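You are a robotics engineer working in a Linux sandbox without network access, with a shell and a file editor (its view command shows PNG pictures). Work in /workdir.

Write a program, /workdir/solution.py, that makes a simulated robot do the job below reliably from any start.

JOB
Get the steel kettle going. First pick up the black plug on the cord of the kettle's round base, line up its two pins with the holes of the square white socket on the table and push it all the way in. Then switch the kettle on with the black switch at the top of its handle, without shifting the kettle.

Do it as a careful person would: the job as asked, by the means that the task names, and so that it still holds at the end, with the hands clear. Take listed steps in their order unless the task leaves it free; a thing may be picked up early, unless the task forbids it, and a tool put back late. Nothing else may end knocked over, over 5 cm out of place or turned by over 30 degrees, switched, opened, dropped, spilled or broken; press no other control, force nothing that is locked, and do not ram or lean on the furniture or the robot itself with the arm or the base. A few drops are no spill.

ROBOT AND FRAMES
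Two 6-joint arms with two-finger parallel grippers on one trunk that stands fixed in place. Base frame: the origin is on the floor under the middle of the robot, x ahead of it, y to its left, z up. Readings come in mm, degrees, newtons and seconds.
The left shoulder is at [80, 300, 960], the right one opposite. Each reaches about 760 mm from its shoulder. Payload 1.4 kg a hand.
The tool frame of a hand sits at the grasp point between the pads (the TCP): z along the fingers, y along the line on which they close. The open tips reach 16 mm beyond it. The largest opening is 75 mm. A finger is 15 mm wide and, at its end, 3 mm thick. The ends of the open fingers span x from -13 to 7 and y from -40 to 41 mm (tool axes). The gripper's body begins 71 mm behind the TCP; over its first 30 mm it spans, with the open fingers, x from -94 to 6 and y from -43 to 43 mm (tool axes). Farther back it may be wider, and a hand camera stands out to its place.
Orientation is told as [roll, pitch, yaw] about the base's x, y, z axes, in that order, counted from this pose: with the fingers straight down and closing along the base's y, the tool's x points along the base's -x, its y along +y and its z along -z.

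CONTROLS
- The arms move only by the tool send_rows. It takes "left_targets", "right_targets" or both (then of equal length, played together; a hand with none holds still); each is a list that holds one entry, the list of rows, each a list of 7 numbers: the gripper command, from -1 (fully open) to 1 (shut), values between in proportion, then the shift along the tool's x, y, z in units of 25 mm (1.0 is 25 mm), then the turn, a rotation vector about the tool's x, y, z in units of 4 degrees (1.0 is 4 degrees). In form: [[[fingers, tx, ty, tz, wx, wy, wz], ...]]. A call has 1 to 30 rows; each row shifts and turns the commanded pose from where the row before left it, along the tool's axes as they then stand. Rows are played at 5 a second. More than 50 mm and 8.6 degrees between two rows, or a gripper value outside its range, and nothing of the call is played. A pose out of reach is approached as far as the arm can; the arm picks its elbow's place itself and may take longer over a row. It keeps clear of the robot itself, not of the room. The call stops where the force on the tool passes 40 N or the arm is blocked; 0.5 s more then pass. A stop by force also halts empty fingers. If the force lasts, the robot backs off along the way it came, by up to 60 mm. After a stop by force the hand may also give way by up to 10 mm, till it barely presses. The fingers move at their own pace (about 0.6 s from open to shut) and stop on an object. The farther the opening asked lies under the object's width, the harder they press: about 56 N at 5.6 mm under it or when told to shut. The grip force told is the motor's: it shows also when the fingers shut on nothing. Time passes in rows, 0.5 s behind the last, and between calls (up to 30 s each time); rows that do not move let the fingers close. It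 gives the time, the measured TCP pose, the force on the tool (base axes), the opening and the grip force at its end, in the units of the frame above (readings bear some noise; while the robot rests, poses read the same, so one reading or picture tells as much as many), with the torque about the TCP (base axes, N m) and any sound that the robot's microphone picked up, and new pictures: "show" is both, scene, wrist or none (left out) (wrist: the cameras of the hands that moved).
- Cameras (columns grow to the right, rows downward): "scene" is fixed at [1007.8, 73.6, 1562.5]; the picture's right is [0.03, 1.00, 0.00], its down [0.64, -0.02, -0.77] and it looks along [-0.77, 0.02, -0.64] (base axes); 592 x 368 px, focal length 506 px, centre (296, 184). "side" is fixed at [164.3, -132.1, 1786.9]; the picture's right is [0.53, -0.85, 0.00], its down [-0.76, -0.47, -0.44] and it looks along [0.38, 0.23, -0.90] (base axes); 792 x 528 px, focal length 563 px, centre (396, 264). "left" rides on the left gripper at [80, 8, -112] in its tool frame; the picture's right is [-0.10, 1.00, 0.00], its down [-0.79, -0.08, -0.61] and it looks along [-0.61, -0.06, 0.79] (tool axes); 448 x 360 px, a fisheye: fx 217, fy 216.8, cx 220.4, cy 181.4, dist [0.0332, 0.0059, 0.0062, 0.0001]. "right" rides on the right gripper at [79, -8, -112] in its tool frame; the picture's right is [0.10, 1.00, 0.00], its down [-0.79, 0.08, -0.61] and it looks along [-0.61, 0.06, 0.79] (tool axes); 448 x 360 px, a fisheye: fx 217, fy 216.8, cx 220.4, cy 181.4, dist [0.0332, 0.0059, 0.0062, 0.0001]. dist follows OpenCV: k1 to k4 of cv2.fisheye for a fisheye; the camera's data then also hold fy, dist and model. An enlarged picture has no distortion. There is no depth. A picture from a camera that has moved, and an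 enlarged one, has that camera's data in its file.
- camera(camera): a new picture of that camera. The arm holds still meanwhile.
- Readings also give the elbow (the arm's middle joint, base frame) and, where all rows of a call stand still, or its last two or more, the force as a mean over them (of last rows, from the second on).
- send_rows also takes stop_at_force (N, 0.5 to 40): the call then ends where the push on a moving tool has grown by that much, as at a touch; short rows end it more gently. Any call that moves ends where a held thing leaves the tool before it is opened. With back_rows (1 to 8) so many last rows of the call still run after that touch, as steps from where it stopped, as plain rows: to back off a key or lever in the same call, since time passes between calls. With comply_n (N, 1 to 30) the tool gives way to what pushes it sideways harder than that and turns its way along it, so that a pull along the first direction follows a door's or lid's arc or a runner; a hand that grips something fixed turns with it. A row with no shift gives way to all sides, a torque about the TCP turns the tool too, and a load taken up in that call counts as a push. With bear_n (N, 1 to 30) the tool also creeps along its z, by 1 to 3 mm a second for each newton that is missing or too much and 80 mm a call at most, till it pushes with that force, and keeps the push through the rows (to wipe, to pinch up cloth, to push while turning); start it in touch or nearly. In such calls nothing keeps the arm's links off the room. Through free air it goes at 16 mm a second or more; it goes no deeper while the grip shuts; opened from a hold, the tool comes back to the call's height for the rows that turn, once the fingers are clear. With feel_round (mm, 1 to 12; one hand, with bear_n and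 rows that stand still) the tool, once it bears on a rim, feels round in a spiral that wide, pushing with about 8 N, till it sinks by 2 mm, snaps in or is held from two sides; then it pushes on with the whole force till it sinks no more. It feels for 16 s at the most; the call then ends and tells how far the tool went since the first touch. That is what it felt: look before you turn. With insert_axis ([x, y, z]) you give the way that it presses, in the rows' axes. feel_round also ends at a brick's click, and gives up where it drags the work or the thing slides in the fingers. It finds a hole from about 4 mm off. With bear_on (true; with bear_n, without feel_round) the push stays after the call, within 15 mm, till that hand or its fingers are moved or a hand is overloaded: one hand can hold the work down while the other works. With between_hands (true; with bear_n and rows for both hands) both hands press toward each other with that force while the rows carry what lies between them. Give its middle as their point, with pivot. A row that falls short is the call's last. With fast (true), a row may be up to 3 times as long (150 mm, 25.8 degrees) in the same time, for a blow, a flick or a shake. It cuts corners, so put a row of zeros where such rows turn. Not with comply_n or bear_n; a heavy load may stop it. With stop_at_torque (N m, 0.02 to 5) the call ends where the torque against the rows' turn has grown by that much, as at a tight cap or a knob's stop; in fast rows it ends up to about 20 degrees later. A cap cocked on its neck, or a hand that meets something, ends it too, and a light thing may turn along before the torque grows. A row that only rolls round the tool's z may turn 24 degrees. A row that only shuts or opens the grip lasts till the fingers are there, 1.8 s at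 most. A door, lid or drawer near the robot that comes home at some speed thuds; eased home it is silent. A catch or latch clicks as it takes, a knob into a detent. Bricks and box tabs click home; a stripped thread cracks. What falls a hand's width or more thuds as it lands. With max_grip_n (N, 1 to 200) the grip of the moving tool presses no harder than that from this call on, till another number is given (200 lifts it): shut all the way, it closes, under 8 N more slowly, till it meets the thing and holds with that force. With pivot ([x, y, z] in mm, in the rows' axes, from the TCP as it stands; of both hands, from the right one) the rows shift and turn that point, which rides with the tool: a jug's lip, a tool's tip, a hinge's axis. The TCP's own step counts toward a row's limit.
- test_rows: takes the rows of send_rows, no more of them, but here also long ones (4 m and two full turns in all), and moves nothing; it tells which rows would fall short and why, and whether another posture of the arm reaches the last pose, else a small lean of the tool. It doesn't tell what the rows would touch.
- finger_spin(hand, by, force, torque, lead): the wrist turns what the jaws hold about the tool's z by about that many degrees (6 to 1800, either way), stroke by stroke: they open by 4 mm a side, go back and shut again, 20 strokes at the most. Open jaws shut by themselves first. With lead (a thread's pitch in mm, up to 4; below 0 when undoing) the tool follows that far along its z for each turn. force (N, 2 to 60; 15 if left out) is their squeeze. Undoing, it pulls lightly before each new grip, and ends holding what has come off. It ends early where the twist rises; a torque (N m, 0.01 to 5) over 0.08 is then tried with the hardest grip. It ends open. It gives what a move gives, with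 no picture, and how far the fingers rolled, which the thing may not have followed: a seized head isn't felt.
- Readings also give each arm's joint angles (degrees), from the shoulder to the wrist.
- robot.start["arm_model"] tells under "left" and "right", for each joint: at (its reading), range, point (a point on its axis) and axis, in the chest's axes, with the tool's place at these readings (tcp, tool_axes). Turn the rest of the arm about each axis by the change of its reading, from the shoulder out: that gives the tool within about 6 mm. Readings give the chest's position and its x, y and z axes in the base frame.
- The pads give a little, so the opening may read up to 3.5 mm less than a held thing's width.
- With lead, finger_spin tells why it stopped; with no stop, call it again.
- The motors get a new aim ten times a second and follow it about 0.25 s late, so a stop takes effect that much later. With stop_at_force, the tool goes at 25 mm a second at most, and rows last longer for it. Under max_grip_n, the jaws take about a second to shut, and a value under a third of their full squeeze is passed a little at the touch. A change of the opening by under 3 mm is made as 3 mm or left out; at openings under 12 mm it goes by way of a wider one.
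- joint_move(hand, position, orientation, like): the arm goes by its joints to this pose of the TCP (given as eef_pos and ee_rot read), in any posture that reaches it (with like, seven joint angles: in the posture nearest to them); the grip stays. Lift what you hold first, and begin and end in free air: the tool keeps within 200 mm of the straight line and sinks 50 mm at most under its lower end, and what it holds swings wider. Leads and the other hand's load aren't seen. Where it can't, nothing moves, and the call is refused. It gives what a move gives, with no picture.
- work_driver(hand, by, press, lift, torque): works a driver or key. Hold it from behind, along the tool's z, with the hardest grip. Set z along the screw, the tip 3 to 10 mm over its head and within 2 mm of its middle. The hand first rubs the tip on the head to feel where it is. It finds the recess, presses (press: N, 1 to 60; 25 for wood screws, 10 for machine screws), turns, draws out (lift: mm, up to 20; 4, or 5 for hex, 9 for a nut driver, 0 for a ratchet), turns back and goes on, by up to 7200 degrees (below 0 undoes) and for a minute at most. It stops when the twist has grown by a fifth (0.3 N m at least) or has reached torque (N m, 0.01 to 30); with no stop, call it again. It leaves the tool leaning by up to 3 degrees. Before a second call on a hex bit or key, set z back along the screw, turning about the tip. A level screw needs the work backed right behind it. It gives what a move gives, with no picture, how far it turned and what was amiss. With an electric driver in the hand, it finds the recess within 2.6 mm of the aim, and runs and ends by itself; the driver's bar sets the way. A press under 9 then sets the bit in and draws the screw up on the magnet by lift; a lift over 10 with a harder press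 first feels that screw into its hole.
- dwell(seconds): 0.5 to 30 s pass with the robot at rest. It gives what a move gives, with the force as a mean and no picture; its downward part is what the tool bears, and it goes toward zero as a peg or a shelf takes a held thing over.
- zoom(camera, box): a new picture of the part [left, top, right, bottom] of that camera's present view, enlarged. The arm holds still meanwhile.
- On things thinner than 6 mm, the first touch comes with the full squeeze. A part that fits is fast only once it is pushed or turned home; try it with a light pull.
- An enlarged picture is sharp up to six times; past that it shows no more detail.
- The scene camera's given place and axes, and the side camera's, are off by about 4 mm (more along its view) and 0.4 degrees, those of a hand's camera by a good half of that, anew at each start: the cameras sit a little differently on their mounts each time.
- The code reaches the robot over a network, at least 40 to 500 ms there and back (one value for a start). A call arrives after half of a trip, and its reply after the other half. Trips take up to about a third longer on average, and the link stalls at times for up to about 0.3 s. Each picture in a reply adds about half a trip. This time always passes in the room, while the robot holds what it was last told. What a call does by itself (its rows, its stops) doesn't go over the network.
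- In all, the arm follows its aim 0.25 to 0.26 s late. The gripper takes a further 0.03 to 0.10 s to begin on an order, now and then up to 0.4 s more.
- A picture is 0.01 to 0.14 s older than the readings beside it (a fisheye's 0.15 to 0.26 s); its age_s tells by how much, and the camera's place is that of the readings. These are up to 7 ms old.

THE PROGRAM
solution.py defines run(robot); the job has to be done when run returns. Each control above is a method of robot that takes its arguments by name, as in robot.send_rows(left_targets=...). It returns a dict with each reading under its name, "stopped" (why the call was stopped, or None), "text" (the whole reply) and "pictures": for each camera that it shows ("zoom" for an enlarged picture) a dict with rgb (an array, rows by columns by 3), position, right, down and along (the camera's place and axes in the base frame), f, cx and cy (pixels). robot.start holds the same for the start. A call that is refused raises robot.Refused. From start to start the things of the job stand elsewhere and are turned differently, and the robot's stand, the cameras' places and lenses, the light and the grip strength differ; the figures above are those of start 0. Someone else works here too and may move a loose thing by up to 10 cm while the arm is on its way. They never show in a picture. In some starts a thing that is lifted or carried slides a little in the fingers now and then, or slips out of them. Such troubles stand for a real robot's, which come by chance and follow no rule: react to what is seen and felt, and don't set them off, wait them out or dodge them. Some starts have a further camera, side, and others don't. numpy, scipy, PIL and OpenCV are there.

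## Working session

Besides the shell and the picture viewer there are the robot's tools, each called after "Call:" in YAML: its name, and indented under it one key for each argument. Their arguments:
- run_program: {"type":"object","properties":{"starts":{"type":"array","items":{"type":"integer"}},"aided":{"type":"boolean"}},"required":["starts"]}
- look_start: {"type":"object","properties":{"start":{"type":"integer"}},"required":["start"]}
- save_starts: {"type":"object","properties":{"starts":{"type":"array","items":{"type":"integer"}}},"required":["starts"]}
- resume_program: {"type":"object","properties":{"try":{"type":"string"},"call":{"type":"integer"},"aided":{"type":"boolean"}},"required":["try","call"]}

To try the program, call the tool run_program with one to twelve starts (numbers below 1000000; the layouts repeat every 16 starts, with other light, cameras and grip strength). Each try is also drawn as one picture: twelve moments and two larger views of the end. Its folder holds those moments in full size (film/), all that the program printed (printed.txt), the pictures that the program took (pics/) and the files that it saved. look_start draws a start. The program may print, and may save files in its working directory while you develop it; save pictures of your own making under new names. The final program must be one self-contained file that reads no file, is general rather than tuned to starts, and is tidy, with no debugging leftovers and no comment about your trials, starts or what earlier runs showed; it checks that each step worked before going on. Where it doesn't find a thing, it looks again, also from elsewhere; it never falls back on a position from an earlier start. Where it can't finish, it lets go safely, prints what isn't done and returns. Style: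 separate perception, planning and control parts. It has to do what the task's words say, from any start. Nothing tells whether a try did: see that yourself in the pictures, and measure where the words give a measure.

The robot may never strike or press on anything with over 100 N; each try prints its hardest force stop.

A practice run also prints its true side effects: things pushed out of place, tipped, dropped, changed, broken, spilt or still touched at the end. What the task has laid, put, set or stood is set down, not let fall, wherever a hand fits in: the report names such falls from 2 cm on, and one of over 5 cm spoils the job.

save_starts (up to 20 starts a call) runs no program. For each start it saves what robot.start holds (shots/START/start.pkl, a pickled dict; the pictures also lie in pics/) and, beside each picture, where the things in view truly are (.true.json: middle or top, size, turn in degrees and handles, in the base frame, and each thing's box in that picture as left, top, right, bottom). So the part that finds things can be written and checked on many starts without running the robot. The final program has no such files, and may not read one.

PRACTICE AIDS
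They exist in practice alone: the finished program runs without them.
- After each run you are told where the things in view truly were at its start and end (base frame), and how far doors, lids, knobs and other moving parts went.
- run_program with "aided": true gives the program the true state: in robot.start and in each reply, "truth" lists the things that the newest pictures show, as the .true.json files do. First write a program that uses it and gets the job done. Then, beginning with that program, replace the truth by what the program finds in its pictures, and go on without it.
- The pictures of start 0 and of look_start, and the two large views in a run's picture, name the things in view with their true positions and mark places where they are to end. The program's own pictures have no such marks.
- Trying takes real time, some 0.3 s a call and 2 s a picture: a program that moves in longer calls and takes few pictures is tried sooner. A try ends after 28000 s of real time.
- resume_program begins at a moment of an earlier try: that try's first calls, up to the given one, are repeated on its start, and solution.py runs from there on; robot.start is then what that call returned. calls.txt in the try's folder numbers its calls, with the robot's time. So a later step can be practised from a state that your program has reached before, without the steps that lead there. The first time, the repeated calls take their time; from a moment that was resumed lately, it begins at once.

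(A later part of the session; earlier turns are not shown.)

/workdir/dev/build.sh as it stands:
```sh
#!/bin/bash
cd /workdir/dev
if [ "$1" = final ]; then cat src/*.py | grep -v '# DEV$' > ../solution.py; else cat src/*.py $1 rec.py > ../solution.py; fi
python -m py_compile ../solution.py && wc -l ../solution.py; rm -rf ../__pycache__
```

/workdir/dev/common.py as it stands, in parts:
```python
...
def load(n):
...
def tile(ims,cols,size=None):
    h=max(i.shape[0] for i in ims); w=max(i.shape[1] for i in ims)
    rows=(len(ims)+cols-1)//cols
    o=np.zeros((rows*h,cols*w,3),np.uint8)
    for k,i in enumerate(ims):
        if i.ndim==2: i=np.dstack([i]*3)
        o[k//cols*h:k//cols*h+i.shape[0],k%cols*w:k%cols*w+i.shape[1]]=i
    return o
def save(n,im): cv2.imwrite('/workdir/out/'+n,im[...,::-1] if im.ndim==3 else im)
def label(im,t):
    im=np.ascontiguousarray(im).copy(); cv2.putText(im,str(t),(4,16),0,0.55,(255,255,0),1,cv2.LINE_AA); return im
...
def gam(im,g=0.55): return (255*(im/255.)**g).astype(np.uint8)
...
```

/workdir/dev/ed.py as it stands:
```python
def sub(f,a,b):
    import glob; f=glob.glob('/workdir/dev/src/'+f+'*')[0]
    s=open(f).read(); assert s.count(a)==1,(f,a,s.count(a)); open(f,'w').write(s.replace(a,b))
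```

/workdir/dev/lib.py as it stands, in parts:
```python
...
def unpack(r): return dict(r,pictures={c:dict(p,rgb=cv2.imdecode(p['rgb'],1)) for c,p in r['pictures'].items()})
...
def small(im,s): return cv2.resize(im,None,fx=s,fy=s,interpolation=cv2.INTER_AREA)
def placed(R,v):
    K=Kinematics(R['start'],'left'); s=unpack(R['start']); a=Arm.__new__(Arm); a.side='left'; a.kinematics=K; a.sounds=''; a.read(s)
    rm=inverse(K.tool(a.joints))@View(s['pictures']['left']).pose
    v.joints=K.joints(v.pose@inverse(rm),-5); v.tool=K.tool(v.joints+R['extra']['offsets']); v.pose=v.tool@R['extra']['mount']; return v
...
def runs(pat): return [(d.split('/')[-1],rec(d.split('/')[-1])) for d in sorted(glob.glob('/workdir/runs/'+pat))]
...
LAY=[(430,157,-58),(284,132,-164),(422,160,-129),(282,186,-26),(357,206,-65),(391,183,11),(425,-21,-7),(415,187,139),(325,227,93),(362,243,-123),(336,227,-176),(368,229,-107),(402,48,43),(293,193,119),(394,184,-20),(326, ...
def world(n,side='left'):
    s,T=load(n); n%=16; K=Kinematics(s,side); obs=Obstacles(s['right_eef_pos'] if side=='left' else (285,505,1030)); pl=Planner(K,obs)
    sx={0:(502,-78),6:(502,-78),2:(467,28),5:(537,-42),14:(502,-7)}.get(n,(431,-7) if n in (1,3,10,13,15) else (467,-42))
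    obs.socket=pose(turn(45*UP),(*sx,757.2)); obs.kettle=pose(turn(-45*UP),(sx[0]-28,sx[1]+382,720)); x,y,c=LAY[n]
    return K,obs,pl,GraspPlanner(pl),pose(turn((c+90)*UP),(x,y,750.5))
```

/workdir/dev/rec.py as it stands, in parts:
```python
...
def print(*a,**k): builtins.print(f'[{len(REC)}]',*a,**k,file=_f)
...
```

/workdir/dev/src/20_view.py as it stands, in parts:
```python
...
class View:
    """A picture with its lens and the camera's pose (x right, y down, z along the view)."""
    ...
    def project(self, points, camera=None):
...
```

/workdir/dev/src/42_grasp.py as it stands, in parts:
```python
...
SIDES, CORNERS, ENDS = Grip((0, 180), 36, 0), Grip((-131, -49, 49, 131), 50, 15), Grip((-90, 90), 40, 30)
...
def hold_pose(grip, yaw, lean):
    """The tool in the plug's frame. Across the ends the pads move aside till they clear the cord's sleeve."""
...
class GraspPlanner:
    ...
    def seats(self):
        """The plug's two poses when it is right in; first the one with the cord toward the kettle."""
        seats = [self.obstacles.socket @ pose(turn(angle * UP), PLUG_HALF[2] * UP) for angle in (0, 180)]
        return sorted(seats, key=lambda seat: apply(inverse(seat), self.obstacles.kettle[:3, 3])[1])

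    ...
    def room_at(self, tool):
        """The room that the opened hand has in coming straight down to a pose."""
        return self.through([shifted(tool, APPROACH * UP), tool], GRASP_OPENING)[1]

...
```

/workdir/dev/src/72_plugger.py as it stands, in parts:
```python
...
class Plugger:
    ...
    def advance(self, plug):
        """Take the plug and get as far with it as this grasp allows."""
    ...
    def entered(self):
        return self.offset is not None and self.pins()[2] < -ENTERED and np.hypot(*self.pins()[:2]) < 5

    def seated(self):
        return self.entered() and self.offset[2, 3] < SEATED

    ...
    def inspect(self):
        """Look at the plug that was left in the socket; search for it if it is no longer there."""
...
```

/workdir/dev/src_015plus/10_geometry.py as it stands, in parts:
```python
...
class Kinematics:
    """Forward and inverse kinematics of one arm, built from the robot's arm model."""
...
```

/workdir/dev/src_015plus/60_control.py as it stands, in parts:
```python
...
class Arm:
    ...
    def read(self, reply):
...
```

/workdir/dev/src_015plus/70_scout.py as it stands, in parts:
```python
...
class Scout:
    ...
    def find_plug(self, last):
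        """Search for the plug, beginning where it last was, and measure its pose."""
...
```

```bash
cd /workdir/dev; python sm.py '016_*' | cut -c1-1500
```

```text
016_start179 | cal 4 | cal 7 | cand 0.89 v0.93 v0.92 | grasp 36 yaw 180 lean 0 | held 35.5 [0. 0.2 0.3 0.2 1.7 -0.6] | carried -45 lean 2 pad [-0.2 -0.8 0.4] sag [1. -0.7 -1.3 -3.8 -1.6 -0.3] | [54]Trying again: the socket isn't where it should be. | carried 81 lean 3 pad [0.3 -0.3 2.6] sag [-0.1 -0.5 0.6 0.5 0.5 0.7] | cand 0.68 0.64 0.5 0.67 0.62 0.66 0.55 0.74 0.67 0.57 0.56 0.55 0.56 0.48 ..81 | [199]Trying again: the plug was not found. | [203]Not done: the plug is not in the socket and the kettle is not switched on (a straight move is out of reach). | cpu 105.28746367800001
016_start181 | cal 7 | cal 10 | cand 0.82 v0.84 v0.8 v0.9 | grasp 36 yaw 180 lean 28 | held 35.3 [-0.6 -0.5 -0.5 -0.3 0.8 -0.8] | [85]Trying again: stopped in row 5 (left hand): the held thing left the tool; the commanded pose is now the measur | cand 0.85 v0.85 v0.79 v0.9 | grasp 36 yaw 180 lean 28 | held 35.3 [-0.8 -0.8 0.6 -0.5 2.2 -1.3] | carried -44 lean 28 pad [0.5 1.2 -0.9] sag [0.7 -1.2 0.1 -4.8 -2.6 -0.2] | pecks 10 | push 33  sight [-0.2 0.1 -15.3] [-0.3 -0.6 -0.1] | [169]Trying again: a straight move is out of reach. | [173]Not done: the plug is not in the socket and the kettle is not switched on (a straight move is out of reach). | cpu 19.711268761
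016_start182 | cal 4 | cal 7 | cand 0.97 v0.94 v0.94 | grasp 36 yaw 180 lean 24 | held 35.4 [0. -1.3 3.7 0.2 0.2 0.6] | carried -45 lean 24 pad [0.2 1.5 -2.9] sag [0.6 -0.7 -0.9 -4.5 -1.6 -0.4] | cand 0.71 0.7 0.59 0.73 0.61 0.68 0.66 0.52 0.37 0.58 0.42 0.46 0.58 0.6 ..66 | pecks 9 | push 24 snap sight [-0.1 1.7 -18.5] [2. 0.3 -0.8] | [213]Trying again: the plug was not found. | cand 0.66 0.67 0.53 0.7 0.65 0.72 0.56 0.7 0.52 0.49 0.63 0.39 0.43 0.76 ..66 | [329]Trying again: the plug was not found. | cand 0.66 0.58 0.64 0.74 0.62 0.71 0.63 0.6 0.39 0.42 0.46 0.63 0.58 0.77 ..66 | [445]Trying again: the plug was not found. | cand 0.71 0.67 0.64 0.76 v0.76 v0.69 0.75 v0.64 v0.69 0.59 0.52 0.55 0.68 0.4 ..70 | [569]Trying again: the plug was not found. | cand 0.67 0.56 0.43 0.72 0.6 0.55 0.65 0.54 0.56 0.59 0.43 0.64 0.58 0.44 ..66 | [685]Trying again: the plug was not found. | cand 0.73 0.59 0.62 0.7 0.63 0.68 0.67 0.55 0.41 0.59 0.65 0.47 0.44 0.61 ..66 | [801]Trying again: the plug was not found. | cand 0.69 0.43 0.56 0.71 0.67 0.67 0.69 0.56 0.64 0.39 0.63 0.62 0.52 0.46 ..66 | [917]Trying again: the plug was not found. | cand 0.69 0.68 0.41 0.67 0.61 0.7 0.71 0.43 0.54 0.65 0.48 0.58 0.54 0.45 ..66 | [1033]Trying again: the plug was not found. | cand 0.69 0.56 0.69 0.78 v0.74 v0.67 0.72 0.69 0.69 0.56 0.57 0.49 0.44 0.58 ..68 | [1153]Trying again: the plug was not found. | cand 0.65 0.57 0.63 0.7 0.65 0.72 0.67 0.53 0.54 0.63 0.43 0.49 0.44 0.49 ..66 | [1269]Trying again:
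016_start190 | cal 6 | cal 9 | cand 0.85 v0.91 v0.9 | grasp 36 yaw 180 lean 24 | held 35.3 [-0.5 0.4 -0.3 0.6 0.2 -0.5] | carried -45 lean 25 pad [0.5 -0.4 0.3] sag [0.9 -0.5 -1.3 -4.5 -2.4 -0.3] | cand 0.65 0.65 0.55 0.68 0.62 0.6 0.52 0.25 0.56 0.47 0.47 0.47 0.5 0.43 ..66 | pecks 10 | push 33  sight [-0.3 1.3 -6.7] [0.2 -0.1 -0.5] | [224]Trying again: the plug was not found. | cand 0.67 0.59 0.59 0.7 0.57 0.56 0.63 0.55 0.42 0.7 0.48 0.42 0.51 0.38 ..66 | [339]Trying again: the plug was not found. | cand 0.62 0.59 0.55 0.65 0.63 0.64 0.51 0.61 0.49 0.48 0.46 0.28 0.5 0.42 ..66 | [454]Trying again: the plug was not found. | cand 0.65 0.62 0.52 0.63 0.6 0.62 0.46 0.61 0.52 0.47 0.52 0.29 0.51 0.34 ..66 | [569]Trying again: the plug was not found. | cand 0.63 0.6 0.49 0.66 0.6 0.63 0.59 0.52 0.43 0.45 0.46 0.42 0.49 0.35 ..66 | [684]Trying again: the plug was not found. | cand 0.64 0.53 0.48 0.71 0.62 0.58 0.48 0.55 0.46 0.45 0.45 0.36 0.48 0.38 ..66 | [800]Trying again: the plug was not found. | cand 0.81 v0.96 v0.94 | grasp 36 yaw 180 lean 24 | held 35.5 [-0.6 0.3 3.1 0.8 0.1 -0.2] | carried -45 lean 24 pad [0.9 -2.1 -1.9] sag [0.2 -1.3 0.1 0.1 0.2 0.4] | pecks 5 | push 33  sight [-0.1 0.4 -13.9] [0. -0.9 -0.2] | grasp 36 yaw 180 lean 24 | held 35.3 [-0.4 0.5 -0.5 -0.5 1.9 -0.1] | push 31  sight [0.1 0.3 -14.5] [-0.2 -1.2 -0.1] | [895]Trying again: the socket isn't where it should be. | grasp 36 yaw 180 lean 24 | held 35.3 [-0.5 0.1 -2. 0.3 -0.4 0.1] | push 24 snap sight [-
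```

View /workdir/runs/016_start190/film.png

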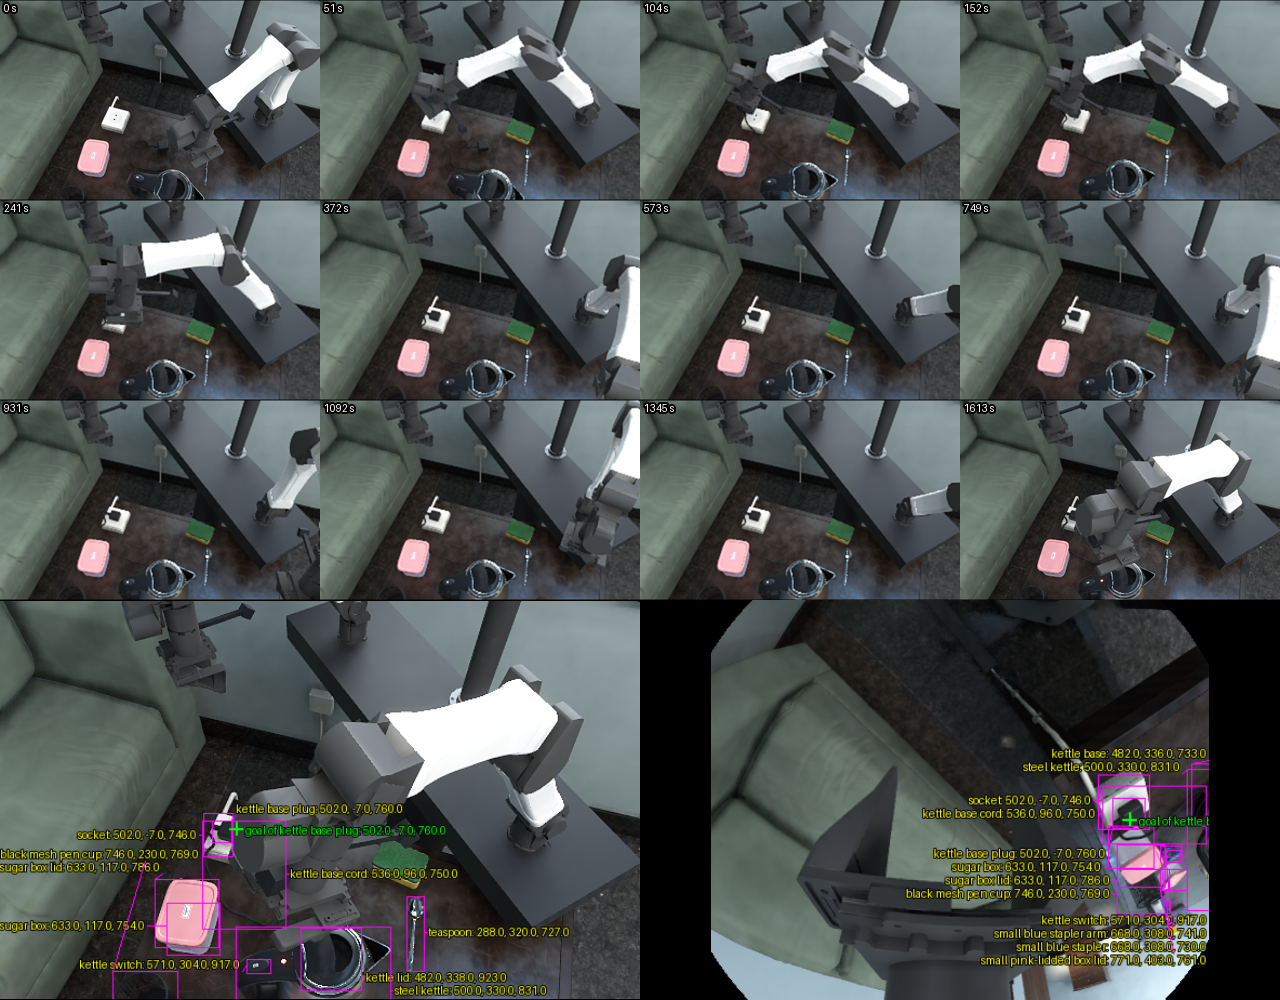

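```bash
cd /workdir/dev; sed -i 's/^WAY = 1/WAY = 0/' src/42_grasp.py; cat > t.py <<'EOF'
from lib import *
import lib
def room(self,q):
    fore = self.points[3] - self.points[2]
    straight = self.HOME[2] - np.degrees(np.arctan2(fore[0], fore[2]))
    w=np.array([1,1,1,1,1,1.8])
    return min(np.min((q - self.limits[:, 0])*w), np.min((self.limits[:, 1] - q)*w), (q[2] - straight) / 2)
Kinematics.room=room
yaws=range(-140,141,7)
print(world(0)[0].limits)
for n in (0,3,4,5,6,14,15):
    K,obs,pl,gp,P=world(n); S=gp.seats()[0]; print('L',n,LAY[n],' yaw -140..140 step 7')
    for lean in range(-24,49,8):
        o=''
        for y in yaws:
            H=hold_pose(SIDES,y,lean); a=gp.room_at(P@H)>5; b=gp.room_at(S@H)>5
            o+='#' if a and b else 'p' if a else 's' if b else ('|' if y in(0,49,-49,91,-91) else '.')
        print(f'{lean:4d}',o)
EOF
python t.py
```

```text
[[-148.  173.]
 [ -88.  118.]
 [   2.  175.]
 [ -88.   88.]
 [   2.  178.]
 [-118.  118.]]
L 0 (430, 157, -58)  yaw -140..140 step 7
 -24 .......|.....|......|......|.....pppppppp
 -16 .......|.....|......|......|.....|ppppppp
  -8 p......|.....|......|......|.....|pp.....
   0 .......|.....|......|......|.....|.......
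   8 .......|.....|......|......|.....|.......
  16 pp.....|.....p......|......|.....|.......
  24 pp.....|...pppp....ssss....|.....|.......
  32 ppp....|.ppppp#sssssssssssss.....|.......
  40 ppppppppppppp#ssssssssssssssss...|.......
  48 pppppppppppp#sssssssssssssssss...|.......
L 3 (282, 186, -26)  yaw -140..140 step 7
 -24 ppppsssss....p......|......|....p######pp
 -16 pppp######ppp|......|......|....#######pp
  -8 pppp########p|......|......|...#######ppp
   0 pppp########ssssss..|....ssss#########ppp
   8 .pppp######ssssssssssssssssss#########ppp
  16 ....p#####ssssssssssssssssssss#sss###pppp
  24 .....p####sssssssssssssssssssssssss##pppp
  32 .....pp##ssssssssssssssssssssssssss.ppppp
  40 ......ppsssssssssssssssssssssssssss.ppppp
  48 .......|ssssssssssssssssssssssssss...pppp
L 4 (357, 206, -65)  yaw -140..140 step 7
 -24 p...ss.|.....|......|......|.....|p####pp
 -16 p...sss|.....|......|......|.....|.####pp
  -8 p...sss|.....|......|......|.....|.pss..p
   0 p...ss.|.....|......|......|.....|..ss...
   8 p......|.....|......|......|.....|.......
  16 pp.....|....#sssssssssssssssss...|.......
  24 pp.....|.p#####sssssssssssssssss.|.......
  32 ppp...pppp######sssssssssssssssss|.......
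  40 pppppppppp#####ssssssssssssssssss|.......
  48 pppppppppp####sssssssssssssssssss|.......
L 5 (391, 183, 11)  yaw -140..140 step 7
 -24 .......|.....|......|...ppppppppppppppp..
 -16 .......|.....|......|...ppppppppppppppppp
  -8 .......|.....|......|...ppppppppppppppppp
   0 ppp....p.....|......|....pppppppppppppppp
   8 ppppppp|.....|......|......|.pppppppppppp
  16 pppppp.|.....|......|......|..ppppppppppp
  24 pppppp.|.....|......|......|...pppppppppp
  32 ppppp..|.....|.sssssssssssss...pppppppppp
  40 pppp...|.....|ssssssssssssssss...pppppppp
  48 ppp....|.....ssssssssssssssssss..|ppppppp
L 6 (425, -21, -7)  yaw -140..140 step 7
 -24 ..pppppp.....|......|...ppppp....|.......
 -16 .pppppp|.....|......|...ppppppp..|.......
  -8 ppppppp|.....|......|...pppppppp.|.......
   0 ppppppp|.....|......|....pppppppppppp....
   8 pppppp.|.....|......|....pppppppppppppppp
  16 pppppp.|.....|......|....pppppppppppppppp
  24 ppppp..|.....|.....ssss...ppppppppppppppp
  32 pppp...|.....|sssssssssssss#ppppppppppppp
  40 ppp....|.....sssssssssssssss##ppppppppppp
  48 ppp....|....ssssssssssssssss##ppppppppppp
L 14 (394, 184, -20)  yaw -140..140 step 7
 -24 p...sss|.....|......|......|ppppppppp##pp
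 -16 p....ss|.....|......|......|ppppppppp##pp
  -8 pp...##|pp...|......|......|.pppppppp##pp
   0 pppppppppppp.|......|......|.pppppppppppp
   8 ppppppppppp..|......|......|..ppppppppppp
  16 ppppppppppp..|.ssssssssssssss....|..ppppp
  24 pppppppppp..ssssssssssssssssssss.|...pppp
  32 ppppppppp..ssssssssssssssssssssss|...pppp
  40 ppppppppp..ssssssssssssssssssssss|...pppp
  48 pppppppp...ssssssssssssssssssssss|....ppp
L 15 (326, 87, -45)  yaw -140..140 step 7
 -24 ...p######pppp......|......|.pppp######..
 -16 pppp######pppp......|......|.ppp#######pp
  -8 pppp########p|......|......|.pp#######ppp
   0 pppp#########sssss..|....sssss########ppp
   8 ppppp#######sssssssssssssssssss#######ppp
  16 ppppp#######sssssssssssssssssss######pppp
  24 pppppp#####sssssssssssssssssssss#####pppp
  32 ....ppp###sssssssssssssssssssssss##pppppp
  40 .....ppp#sssssssssssssssssssssssss#pppppp
  48 .....pppssssssssssssssssssssssssssppppppp
```

```bash
cd /workdir/dev; cat > t.py <<'EOF'
from ed import sub
sub('72','''        for _ in range(12):
            try:
                plug = self.inspect() if self.entered() else self.scout.find_plug(self.last)
                self.last = plug[:3, 3]
                if self.seated():
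                    return
                self.advance(plug)''','''        for _ in range(5):
            plug = self.inspect() if self.entered() else self.scout.find_plug(self.last)
            self.last = plug[:3, 3]
            if self.seated():
                return
            try:
                self.advance(plug)''')
EOF
python t.py; ./build.sh
```

```text
1539 ../solution.py
```

Call:
run_program:
  starts: [176,180,195,191]
  aided: true

```text
start 176: the program ran to its end; ended at 235 s after 132 calls; force stops 0; side effects: none; picture: runs/017_start176/film.png
truly, at the start (base frame, mm): kettle base plug middle [430.0, 157.0, 741.0], turned 32.0 degrees; socket middle [502.0, -78.0, 746.0], turned -135.0 degrees; kettle switch middle [543.0, 235.0, 922.0], turned to -0.0 degrees (shut 0.0, open 12.0); kettle lid middle [476.0, 303.0, 923.0], turned to -0.0 degrees (shut 0.0, open 85.0); teaspoon middle [288.0, 249.0, 727.0], turned -129.0 degrees; steel kettle middle [489.0, 289.0, 831.0], turned -45.0 degrees; kettle base middle [474.0, 304.0, 733.0], turned -135.0 degrees; sponge middle [237.0, 124.0, 736.0]; kettle base cord middle [465.0, 129.0, 740.0]; small purple bottle cap middle [534.0, 470.0, 786.0], turned -135.0 degrees; small purple bottle middle [534.0, 470.0, 755.0], turned -135.0 degrees; small blue stapler arm middle [668.0, 237.0, 741.0], turned to -0.0 degrees (shut 0.0, open 13.0); small blue stapler middle [668.0, 237.0, 730.0], turned -100.0 degrees; sugar box lid middle [633.0, 46.0, 786.0], turned -127.0 degrees; sugar box middle [633.0, 46.0, 754.0], turned -127.0 degrees
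truly, at the end (base frame, mm): kettle base plug middle [502.0, -78.0, 760.0], turned -135.0 degrees; socket middle [502.0, -78.0, 746.0], turned -135.0 degrees; kettle switch middle [543.0, 235.0, 917.0], turned to 12.0 degrees (shut 0.0, open 12.0); kettle lid middle [476.0, 302.0, 923.0], turned to -0.0 degrees (shut 0.0, open 85.0); steel kettle middle [489.0, 288.0, 831.0], turned -44.0 degrees; kettle base middle [474.0, 303.0, 733.0], turned -134.0 degrees; small purple bottle cap middle [534.0, 470.0, 786.0], turned -135.0 degrees; small blue stapler arm middle [668.0, 237.0, 741.0], turned to -0.0 degrees (shut 0.0, open 13.0); kettle base cord middle [454.0, 69.0, 739.0]; small purple bottle middle [534.0, 470.0, 755.0], turned -135.0 degrees; sugar box lid middle [633.0, 46.0, 786.0], turned -127.0 degrees; small blue stapler middle [668.0, 237.0, 730.0], turned -100.0 degrees; teaspoon middle [288.0, 249.0, 727.0], turned -129.0 degrees; sugar box middle [633.0, 46.0, 754.0], turned -127.0 degrees; black mesh pen cup middle [746.0, 159.0, 769.0], turned -135.0 degrees; small pink-lidded box lid middle [771.0, 332.0, 761.0], turned -163.0 degrees
truly, parts that move: kettle switch turns from 0 (shut) to 12 (open) degrees: -0 at the start, -0 to 12 on the way, 12 at the end; kettle lid turns from 0 (shut) to 85 (open) degrees: -0 at the start, -0 to -0 on the way, -0 at the end; small blue stapler arm turns from 0 (shut) to 13 (open) degrees: -0 at the start, -0 to -0 on the way, -0 at the end

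start 180: the program ran to its end; ended at 255 s after 169 calls; force stops 0; side effects: none; picture: runs/017_start180/film.png
truly, at the start (base frame, mm): kettle base plug middle [357.0, 206.0, 741.0], turned 25.0 degrees; socket middle [467.0, -42.0, 746.0], turned -135.0 degrees; kettle switch middle [508.0, 270.0, 922.0], turned to -0.0 degrees (shut 0.0, open 12.0); kettle lid middle [440.0, 338.0, 923.0], turned to -0.0 degrees (shut 0.0, open 85.0); steel kettle middle [454.0, 324.0, 831.0], turned -45.0 degrees; teaspoon middle [253.0, 284.0, 727.0], turned -129.0 degrees; kettle base middle [438.0, 339.0, 733.0], turned -135.0 degrees; kettle base cord middle [396.0, 160.0, 733.0]; sponge middle [202.0, 159.0, 736.0]; small purple bottle cap middle [499.0, 506.0, 786.0], turned -135.0 degrees; small purple bottle middle [499.0, 506.0, 755.0], turned -135.0 degrees; small blue stapler arm middle [633.0, 273.0, 741.0], turned to -0.0 degrees (shut 0.0, open 13.0); small blue stapler middle [633.0, 272.0, 730.0], turned -100.0 degrees; sugar box lid middle [598.0, 81.0, 786.0], turned -127.0 degrees; sugar box middle [598.0, 81.0, 754.0], turned -127.0 degrees; black mesh pen cup middle [711.0, 194.0, 769.0], turned -135.0 degrees
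truly, at the end (base frame, mm): kettle base plug middle [467.0, -43.0, 760.0], turned -135.0 degrees; socket middle [467.0, -42.0, 746.0], turned -135.0 degrees; kettle switch middle [507.0, 271.0, 917.0], turned to 12.0 degrees (shut 0.0, open 12.0); kettle lid middle [440.0, 338.0, 923.0], turned to -0.0 degrees (shut 0.0, open 85.0); steel kettle middle [454.0, 323.0, 831.0], turned -45.0 degrees; kettle base middle [438.0, 339.0, 733.0], turned -135.0 degrees; small purple bottle cap middle [499.0, 506.0, 786.0], turned -135.0 degrees; kettle base cord middle [412.0, 105.0, 742.0]; small blue stapler arm middle [633.0, 273.0, 741.0], turned to -0.0 degrees (shut 0.0, open 13.0); sugar box lid middle [598.0, 81.0, 786.0], turned -127.0 degrees; small purple bottle middle [499.0, 506.0, 755.0], turned -135.0 degrees; small blue stapler middle [633.0, 272.0, 730.0], turned -100.0 degrees; teaspoon middle [253.0, 284.0, 727.0], turned -129.0 degrees; sugar box middle [598.0, 81.0, 754.0], turned -127.0 degrees; black mesh pen cup middle [711.0, 194.0, 769.0], turned -135.0 degrees; small pink-lidded box lid middle [735.0, 368.0, 761.0], turned -163.0 degrees
truly, parts that move: kettle switch turns from 0 (shut) to 12 (open) degrees: -0 at the start, -0 to 12 on the way, 12 at the end; kettle lid turns from 0 (shut) to 85 (open) degrees: -0 at the start, -0 to -0 on the way, -0 at the end; small blue stapler arm turns from 0 (shut) to 13 (open) degrees: -0 at the start, -0 to -0 on the way, -0 at the end

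start 195: the program ran to its end; ended at 201 s after 132 calls; force stops 0; side effects: none; picture: runs/017_start195/film.png
truly, at the start (base frame, mm): kettle base plug middle [282.0, 186.0, 741.0], turned 64.0 degrees; socket middle [431.0, -7.0, 746.0], turned -135.0 degrees; kettle switch middle [472.0, 305.0, 922.0], turned to -0.0 degrees (shut 0.0, open 12.0); kettle lid middle [405.0, 374.0, 923.0], turned to -0.0 degrees (shut 0.0, open 85.0); steel kettle middle [418.0, 359.0, 831.0], turned -45.0 degrees; small blue stapler arm middle [598.0, 308.0, 741.0], turned to -0.0 degrees (shut 0.0, open 13.0); small blue stapler middle [598.0, 308.0, 730.0], turned -100.0 degrees; kettle base middle [403.0, 375.0, 733.0], turned -135.0 degrees; sugar box lid middle [562.0, 117.0, 786.0], turned -127.0 degrees; kettle base cord middle [368.0, 184.0, 735.0]; black mesh pen cup middle [675.0, 230.0, 769.0], turned -135.0 degrees; sugar box middle [562.0, 117.0, 754.0], turned -127.0 degrees; small purple bottle cap middle [463.0, 541.0, 786.0], turned -135.0 degrees; small pink-lidded box lid middle [700.0, 403.0, 761.0], turned -163.0 degrees; small pink-lidded box middle [700.0, 403.0, 741.0], turned -163.0 degrees; small purple bottle middle [463.0, 541.0, 755.0], turned -135.0 degrees
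truly, at the end (base frame, mm): kettle base plug middle [431.0, -7.0, 760.0], turned -135.0 degrees; socket middle [431.0, -7.0, 746.0], turned -135.0 degrees; kettle switch middle [471.0, 306.0, 917.0], turned to 12.0 degrees (shut 0.0, open 12.0); kettle lid middle [405.0, 374.0, 923.0], turned to -0.0 degrees (shut 0.0, open 85.0); steel kettle middle [418.0, 359.0, 831.0], turned -45.0 degrees; kettle base middle [403.0, 375.0, 733.0], turned -135.0 degrees; small purple bottle cap middle [463.0, 541.0, 786.0], turned -135.0 degrees; kettle base cord middle [405.0, 153.0, 743.0]; small blue stapler arm middle [598.0, 308.0, 741.0], turned to -0.0 degrees (shut 0.0, open 13.0); sugar box lid middle [562.0, 117.0, 786.0], turned -127.0 degrees; small purple bottle middle [463.0, 541.0, 755.0], turned -135.0 degrees; small blue stapler middle [598.0, 308.0, 730.0], turned -100.0 degrees; teaspoon middle [218.0, 320.0, 727.0], turned -129.0 degrees; sugar box middle [562.0, 117.0, 754.0], turned -127.0 degrees; black mesh pen cup middle [675.0, 230.0, 769.0], turned -135.0 degrees; sponge middle [166.0, 194.0, 736.0]
truly, parts that move: kettle switch turns from 0 (shut) to 12 (open) degrees: -0 at the start, -0 to 12 on the way, 12 at the end; kettle lid turns from 0 (shut) to 85 (open) degrees: -0 at the start, -0 to -0 on the way, -0 at the end; small blue stapler arm turns from 0 (shut) to 13 (open) degrees: -0 at the start, -0 to -0 on the way, -0 at the end

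start 191: the program ran to its end; ended at 196 s after 118 calls; force stops 0; side effects: none; picture: runs/017_start191/film.png
truly, at the start (base frame, mm): kettle base plug middle [326.0, 87.0, 741.0], turned 45.0 degrees; socket middle [431.0, -7.0, 746.0], turned -135.0 degrees; kettle switch middle [472.0, 305.0, 922.0], turned to -0.0 degrees (shut 0.0, open 12.0); steel kettle middle [418.0, 359.0, 831.0], turned -45.0 degrees; kettle lid middle [405.0, 374.0, 923.0], turned to -0.0 degrees (shut 0.0, open 85.0); small blue stapler arm middle [598.0, 308.0, 741.0], turned to -0.0 degrees (shut 0.0, open 13.0); small blue stapler middle [598.0, 308.0, 730.0], turned -100.0 degrees; kettle base middle [403.0, 375.0, 733.0], turned -135.0 degrees; sugar box lid middle [562.0, 117.0, 786.0], turned -127.0 degrees; kettle base cord middle [393.0, 163.0, 730.0]; black mesh pen cup middle [675.0, 230.0, 769.0], turned -135.0 degrees; sugar box middle [562.0, 117.0, 754.0], turned -127.0 degrees; small pink-lidded box lid middle [700.0, 403.0, 761.0], turned -163.0 degrees; small purple bottle cap middle [463.0, 541.0, 786.0], turned -135.0 degrees; small pink-lidded box middle [700.0, 403.0, 741.0], turned -163.0 degrees; small purple bottle middle [463.0, 541.0, 755.0], turned -135.0 degrees
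truly, at the end (base frame, mm): kettle base plug middle [431.0, -7.0, 760.0], turned -135.0 degrees; socket middle [431.0, -7.0, 746.0], turned -135.0 degrees; kettle switch middle [471.0, 306.0, 917.0], turned to 12.0 degrees (shut 0.0, open 12.0); kettle lid middle [405.0, 374.0, 923.0], turned to -0.0 degrees (shut 0.0, open 85.0); steel kettle middle [418.0, 359.0, 831.0], turned -45.0 degrees; kettle base middle [403.0, 375.0, 733.0], turned -135.0 degrees; small purple bottle cap middle [463.0, 541.0, 786.0], turned -135.0 degrees; small blue stapler arm middle [598.0, 308.0, 741.0], turned to -0.0 degrees (shut 0.0, open 13.0); sugar box lid middle [562.0, 117.0, 786.0], turned -127.0 degrees; kettle base cord middle [382.0, 140.0, 735.0]; small purple bottle middle [463.0, 541.0, 755.0], turned -135.0 degrees; small blue stapler middle [598.0, 308.0, 730.0], turned -100.0 degrees; teaspoon middle [218.0, 320.0, 727.0], turned -129.0 degrees; sugar box middle [562.0, 117.0, 754.0], turned -127.0 degrees; black mesh pen cup middle [675.0, 230.0, 769.0], turned -135.0 degrees; small pink-lidded box lid middle [700.0, 403.0, 761.0], turned -163.0 degrees
truly, parts that move: kettle switch turns from 0 (shut) to 12 (open) degrees: -0 at the start, -0 to 12 on the way, 12 at the end; kettle lid turns from 0 (shut) to 85 (open) degrees: -0 at the start, -0 to -0 on the way, -0 at the end; small blue stapler arm turns from 0 (shut) to 13 (open) degrees: -0 at the start, -0 to -0 on the way, -0 at the end
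```

```bash
cd /workdir/dev; python sm.py '017_*' | cut -c1-1500
```

```text
017_start176 | cal 4 | cal 7 | cand 0.88 v0.72 v0.96 v0.92 | grasp 50 yaw -49 lean 36 | held 52.8 [1. 0.6 0.7 -0.7 0.4 -1. ] | carried 135 lean 37 pad [-1.8 -0.9 -0.3] sag [0.6 -1.1 0.5 -2.3 -1.7 0.2] | pecks 5 | push 24 snap sight [-0.2 0.1 -18.1] [0.4 -0.1 -0.7] | press 9 | [132]The plug is in and the kettle's lamp is lit. | cpu 9.679312397
017_start180 | cal 7 | cal 10 | cand 0.82 v0.86 v0.79 v0.92 | grasp 50 yaw -49 lean 24 | held 53.0 [-0.7 -1.2 0.3 1. 1.1 1.1] | [56]Trying again: there is no room to carry the plug. | carried 135 lean 26 pad [0. 1. 0.4] sag [-0. -0.4 -0.2 -0.3 -1. -0.2] | cand 0.36 0.54 0.31 0.52 0.6 0.59 0.62 0.6 0.59 0.89 v0.89 v0.85 | grasp 36 yaw 0 lean 36 | held 35.5 [0.1 -0.9 1.2 -0.6 -0.4 -0.4] | carried 135 lean 37 pad [-0.5 0.5 -1.3] sag [0.3 -0.6 -0.8 -1.8 -1.1 0.3] | pecks 2 | push 24 snap sight [0.1 -0.1 -18.9] [0.2 -0.2 -0. ] | press 9 | [169]The plug is in and the kettle's lamp is lit. | cpu 24.330220463000003
017_start191 | cal 4 | cal 7 | cand 0.91 v0.95 v0.89 | grasp 40 yaw 90 lean 24 | held 39.4 [-1. 0.4 -0.8 -0.2 -0.9 0.4] | carried 134 lean 25 pad [18.4 -0.7 0.1] sag [0.1 -0.5 0.2 -0.5 -0.2 0.3] | pecks 1 | push 20 snap sight [0.5 0.3 -19.2] [0.2 -0.6 -0.1] | press 7 | [118]The plug is in and the kettle's lamp is lit. | cpu 10.451022766
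017_start195 | cal 4 | cal 7 | cand 0.9 v0.93 v0.92 | [39]Trying again: the plug lies where the hand can't take it. | cand 0.92 v0.93 v0.92 | [51]Trying again: the plug lies where the hand can't take it. | cand 0.93 v0.94 v0.93 | grasp 40 yaw 90 lean 16 | held 39.4 [1.4 0.6 1.1 -0.5 -0.9 -1.3] | carried 135 lean 15 pad [-19.1 -0.8 -0.9] sag [0. -0.1 -0.9 0.6 -0.2 0.3] | pecks 1 | push 20 snap sight [-0.4 0. -19.1] [-0. 0.4 0.1] | press 5 | [132]The plug is in and the kettle's lamp is lit. | cpu 16.257299525
```

```bash
cd /workdir/dev; cat > kb.py <<'EOF'
import sys
from lib import *
for d,R in runs(sys.argv[1]):
    last={}; print(d)
    for i,c in enumerate(R['calls']):
        if 'r' not in c or not c['r']['pictures']: continue
        for t in c['r'].get('truth') or []:
            if 'plug' in t['name'] or 'cord' in t['name'] or 'switch' in t['name']: continue
            v=np.r_[t['centre'],t.get('yaw',0)]
            if t['name'] in last and np.abs(v-last[t['name']][1]).max()>.25: print('  ',last[t['name']][0],i,c['tag'],t['name'],v-last[t['name']][1])
            last[t['name']]=(i,v)
EOF
python kb.py '017_*'; cat > t.py <<'EOF'
from lib import *
ims=[]
for n in range(16):
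    best=None
    for m in (n,n+16):
        s,T=load(m)
        if 'side' in s['pictures']: best=View(s['pictures']['side'])
    v=best or View(s['pictures']['scene']); K,obs,pl,gp,P=world(n); S=obs.socket[:3,3]
    X,Y=np.meshgrid(np.arange(130,-220,-1.),np.arange(370,-60,-1.),indexing='ij')
    uv=v.project(np.dstack([X+S[0],Y+S[1],0*X+728])).astype(np.float32)-.5
    im=cv2.remap(v.rgb,uv[...,0],uv[...,1],cv2.INTER_CUBIC); im=np.clip(im*(110/np.median(im)),0,255).astype(np.uint8)
    ims.append(label(small(im,.85),f'L{n} {LAY[n][2]}'))
save('a.png',tile(ims,4))
EOF
python t.py
```

```text
017_start176
   49 53 carry steel kettle [ 0. -1.  0.  0.]
   64 67 peck kettle base [ 0. -1.  0.  0.]
   64 67 peck kettle lid [ 0. -1.  0.  0.]
   114 116 switch steel kettle [0. 0. 0. 1.]
   114 116 switch kettle base [0. 0. 0. 1.]
017_start180
   102 105 peck kettle lid [1. 0. 0. 0.]
   153 155 switch steel kettle [ 0. -1.  0.  0.]
   159 161 switch kettle lid [-1.  0.  0.  0.]
   159 161 switch steel kettle [0. 1. 0. 0.]
   161 168 lamp steel kettle [ 0. -1.  0.  0.]
017_start191
017_start195
```

View /workdir/out/a.png

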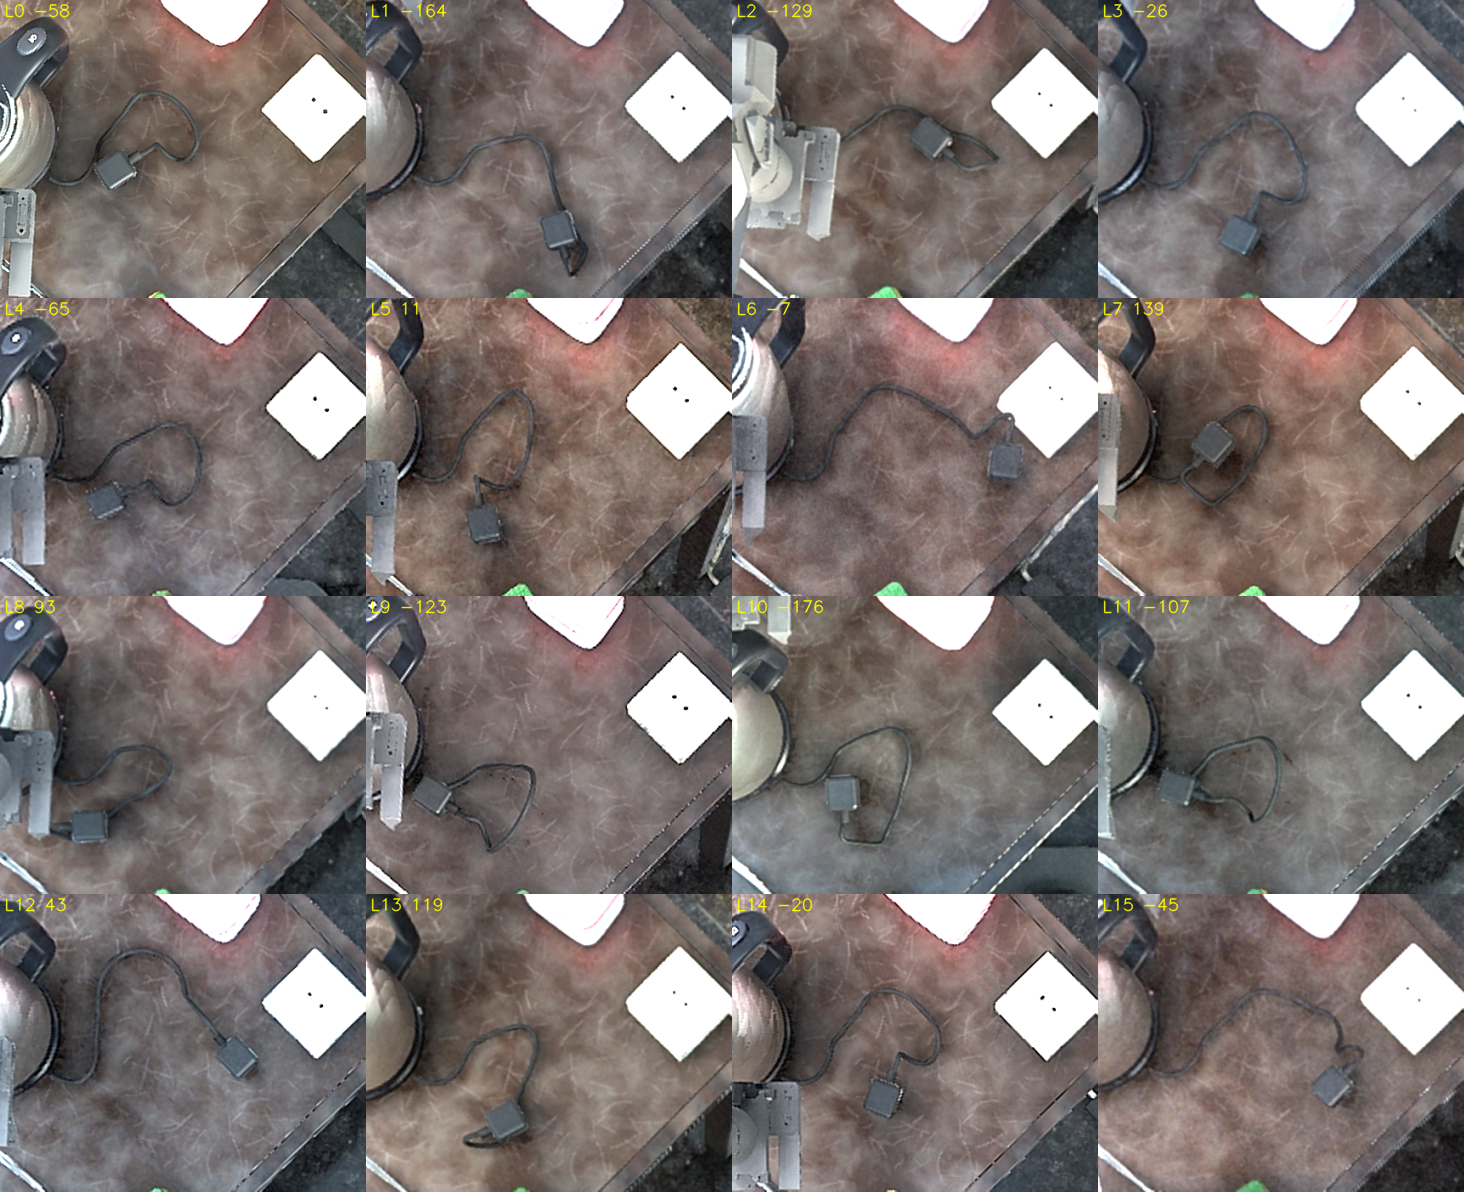

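```bash
cd /workdir/dev; grep -h -B3 -A1 "socket isn't" ../runs/016_*/log.txt | cut -c1-170; grep -h -A8 "push 24 snap" ../runs/016_start182/log.txt | cut -c1-200; cat ../runs/01[5-7]_*/log.txt | grep 'socket share' | awk '{print $4, $5}' | sort | uniq -c | awk '{printf "%s:%s×%s ", $2,$3,$1}'; echo; cat ../runs/01[57]_*/log.txt | grep 'refit' | awk '{print $3}' | sort | uniq -c | awk '{printf "%s×%s ", $2,$1}'; cat > t.py <<'EOF'
from lib import *
import re
ims=[]
for d,R in runs('01[67]_*'):
    L=open(f'/workdir/runs/{d}/log.txt').read()
    lo=sorted((float(s),int(i)) for i,s in re.findall(r'\[(\d+)\]\s+socket share \d (\S+)',L))[:1]+sorted((float(s),int(i)) for i,s in re.findall(r'\[(\d+)\]\s+refit (\S+)',L))[:1]
    for s,i in lo:
        v=placed(R,View(unpack(R['calls'][i-1]['r'])['pictures']['zoom']))
        ims.append(label(gam(cv2.resize(v.rgb,(300,300),interpolation=cv2.INTER_AREA),.8),f'{d[9:]} {i} {s}'))
save('a.png',tile(ims,4))
EOF
python t.py
```

```text
[52]    refit 0.99 [402.73  17.92 817.86] [ 6.84 -1.74 46.2 ] [ 0.2  0.5 -0.7  1.1 -0.4  0.2] {'centre': [414.0, 22.0, 801.0], 'yaw': 47.0, 'tilt': 6}
[52] carried -45 lean 2 pad [-0.2 -0.8  0.4] sag [ 1.  -0.7 -1.3 -3.8 -1.6 -0.3]
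[54]    socket share 9 0.51 [ 0.77 -7.29  3.86 -0.41  1.48 -0.58]
[54] Trying again: the socket isn't where it should be.
[57]    refit 0.97 [389.67  76.81 838.25] [  1.01   7.33 168.97] [-0.5 -0.6 -2.2 -4.4 -0.5  0. ] {'centre': [409.0, 73.0, 824.0], 'yaw': 169.0, 'tilt': 7}
--
[893]    sight [  0.1   0.3 -14.5] [-0.2 -1.2 -0.1] F [-2.  1. 28.]
[894] push 31 
[895]    socket share 9 0.35 [-6.71 -4.39  0.88 -2.51  3.25 -2.23]
[895] Trying again: the socket isn't where it should be.
[901]    socket share 1 0.81 [-0.94 -1.13  1.23 -0.45  0.09 -0.04]
[96] push 24 snap
[97]    socket share 1 0.68 [-5.64  1.23 -5.28  0.11  0.64 -0.49]
[97]    refit 0.93 [493.72 -80.89 769.96] [ 2.06  0.98 43.44] [ 0.5  1.2  1.4  1.8  0.7 -0.5] {'centre': [502.0, -78.0, 760.0], 'yaw': 45.0, 'tilt': 1}
[97]    sight [ -0.1   1.7 -18.5] [ 2.   0.3 -0.8] F [-6.  8. 20.]
[103]    socket share 1 0.72 [-2.19 -3.23  2.03 -0.37  0.1  -0.14]
[103]    refit 0.63 [499.47 -82.3  777.16] [ 1.77 -0.18 44.64] [-0.2 -0.7 -0.1  0.2 -0.6  0.9] {'centre': [502.0, -78.0, 760.0], 'yaw': 45.0, 'tilt': 1}
[106]    tile [493.72 -80.89 756.54] candidate [509.72 -84.89 756.54] 0.71
[107]    tile [493.72 -80.89 756.54] candidate [ 455.72 -116.89  756.54] 0.7
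[108]    tile [493.72 -80.89 756.54] candidate [607.72 -14.89 756.54] 0.59
1:0.68×1 1:0.69×2 1:0.7×5 1:0.71×10 1:0.72×12 1:0.73×12 1:0.74×17 1:0.75×13 1:0.76×20 1:0.77×7 1:0.78×8 1:0.79×6 1:0.8×4 1:0.81×6 1:0.82×7 1:0.83×5 1:0.84×1 1:0.85×5 1:0.87×4 1:0.88×2 1:0.89×2 1:0.9×1 1:0.91×1 1:0.92×1 1:0.93×1 3:0.68×2 3:0.69×2 3:0.71×1 3:0.74×1 3:0.75×2 9:0.35×1 9:0.51×1 9:0.61×3 9:0.63×3 9:0.65×4 9:0.66×3 9:0.67×3 9:0.68×2 
0.86×2 0.87×5 0.88×1 0.89×4 0.9×8 0.91×9 0.92×14 0.93×17 0.94×21 0.95×22 0.96×22 0.97×14 0.98×6 0.99×1 
```

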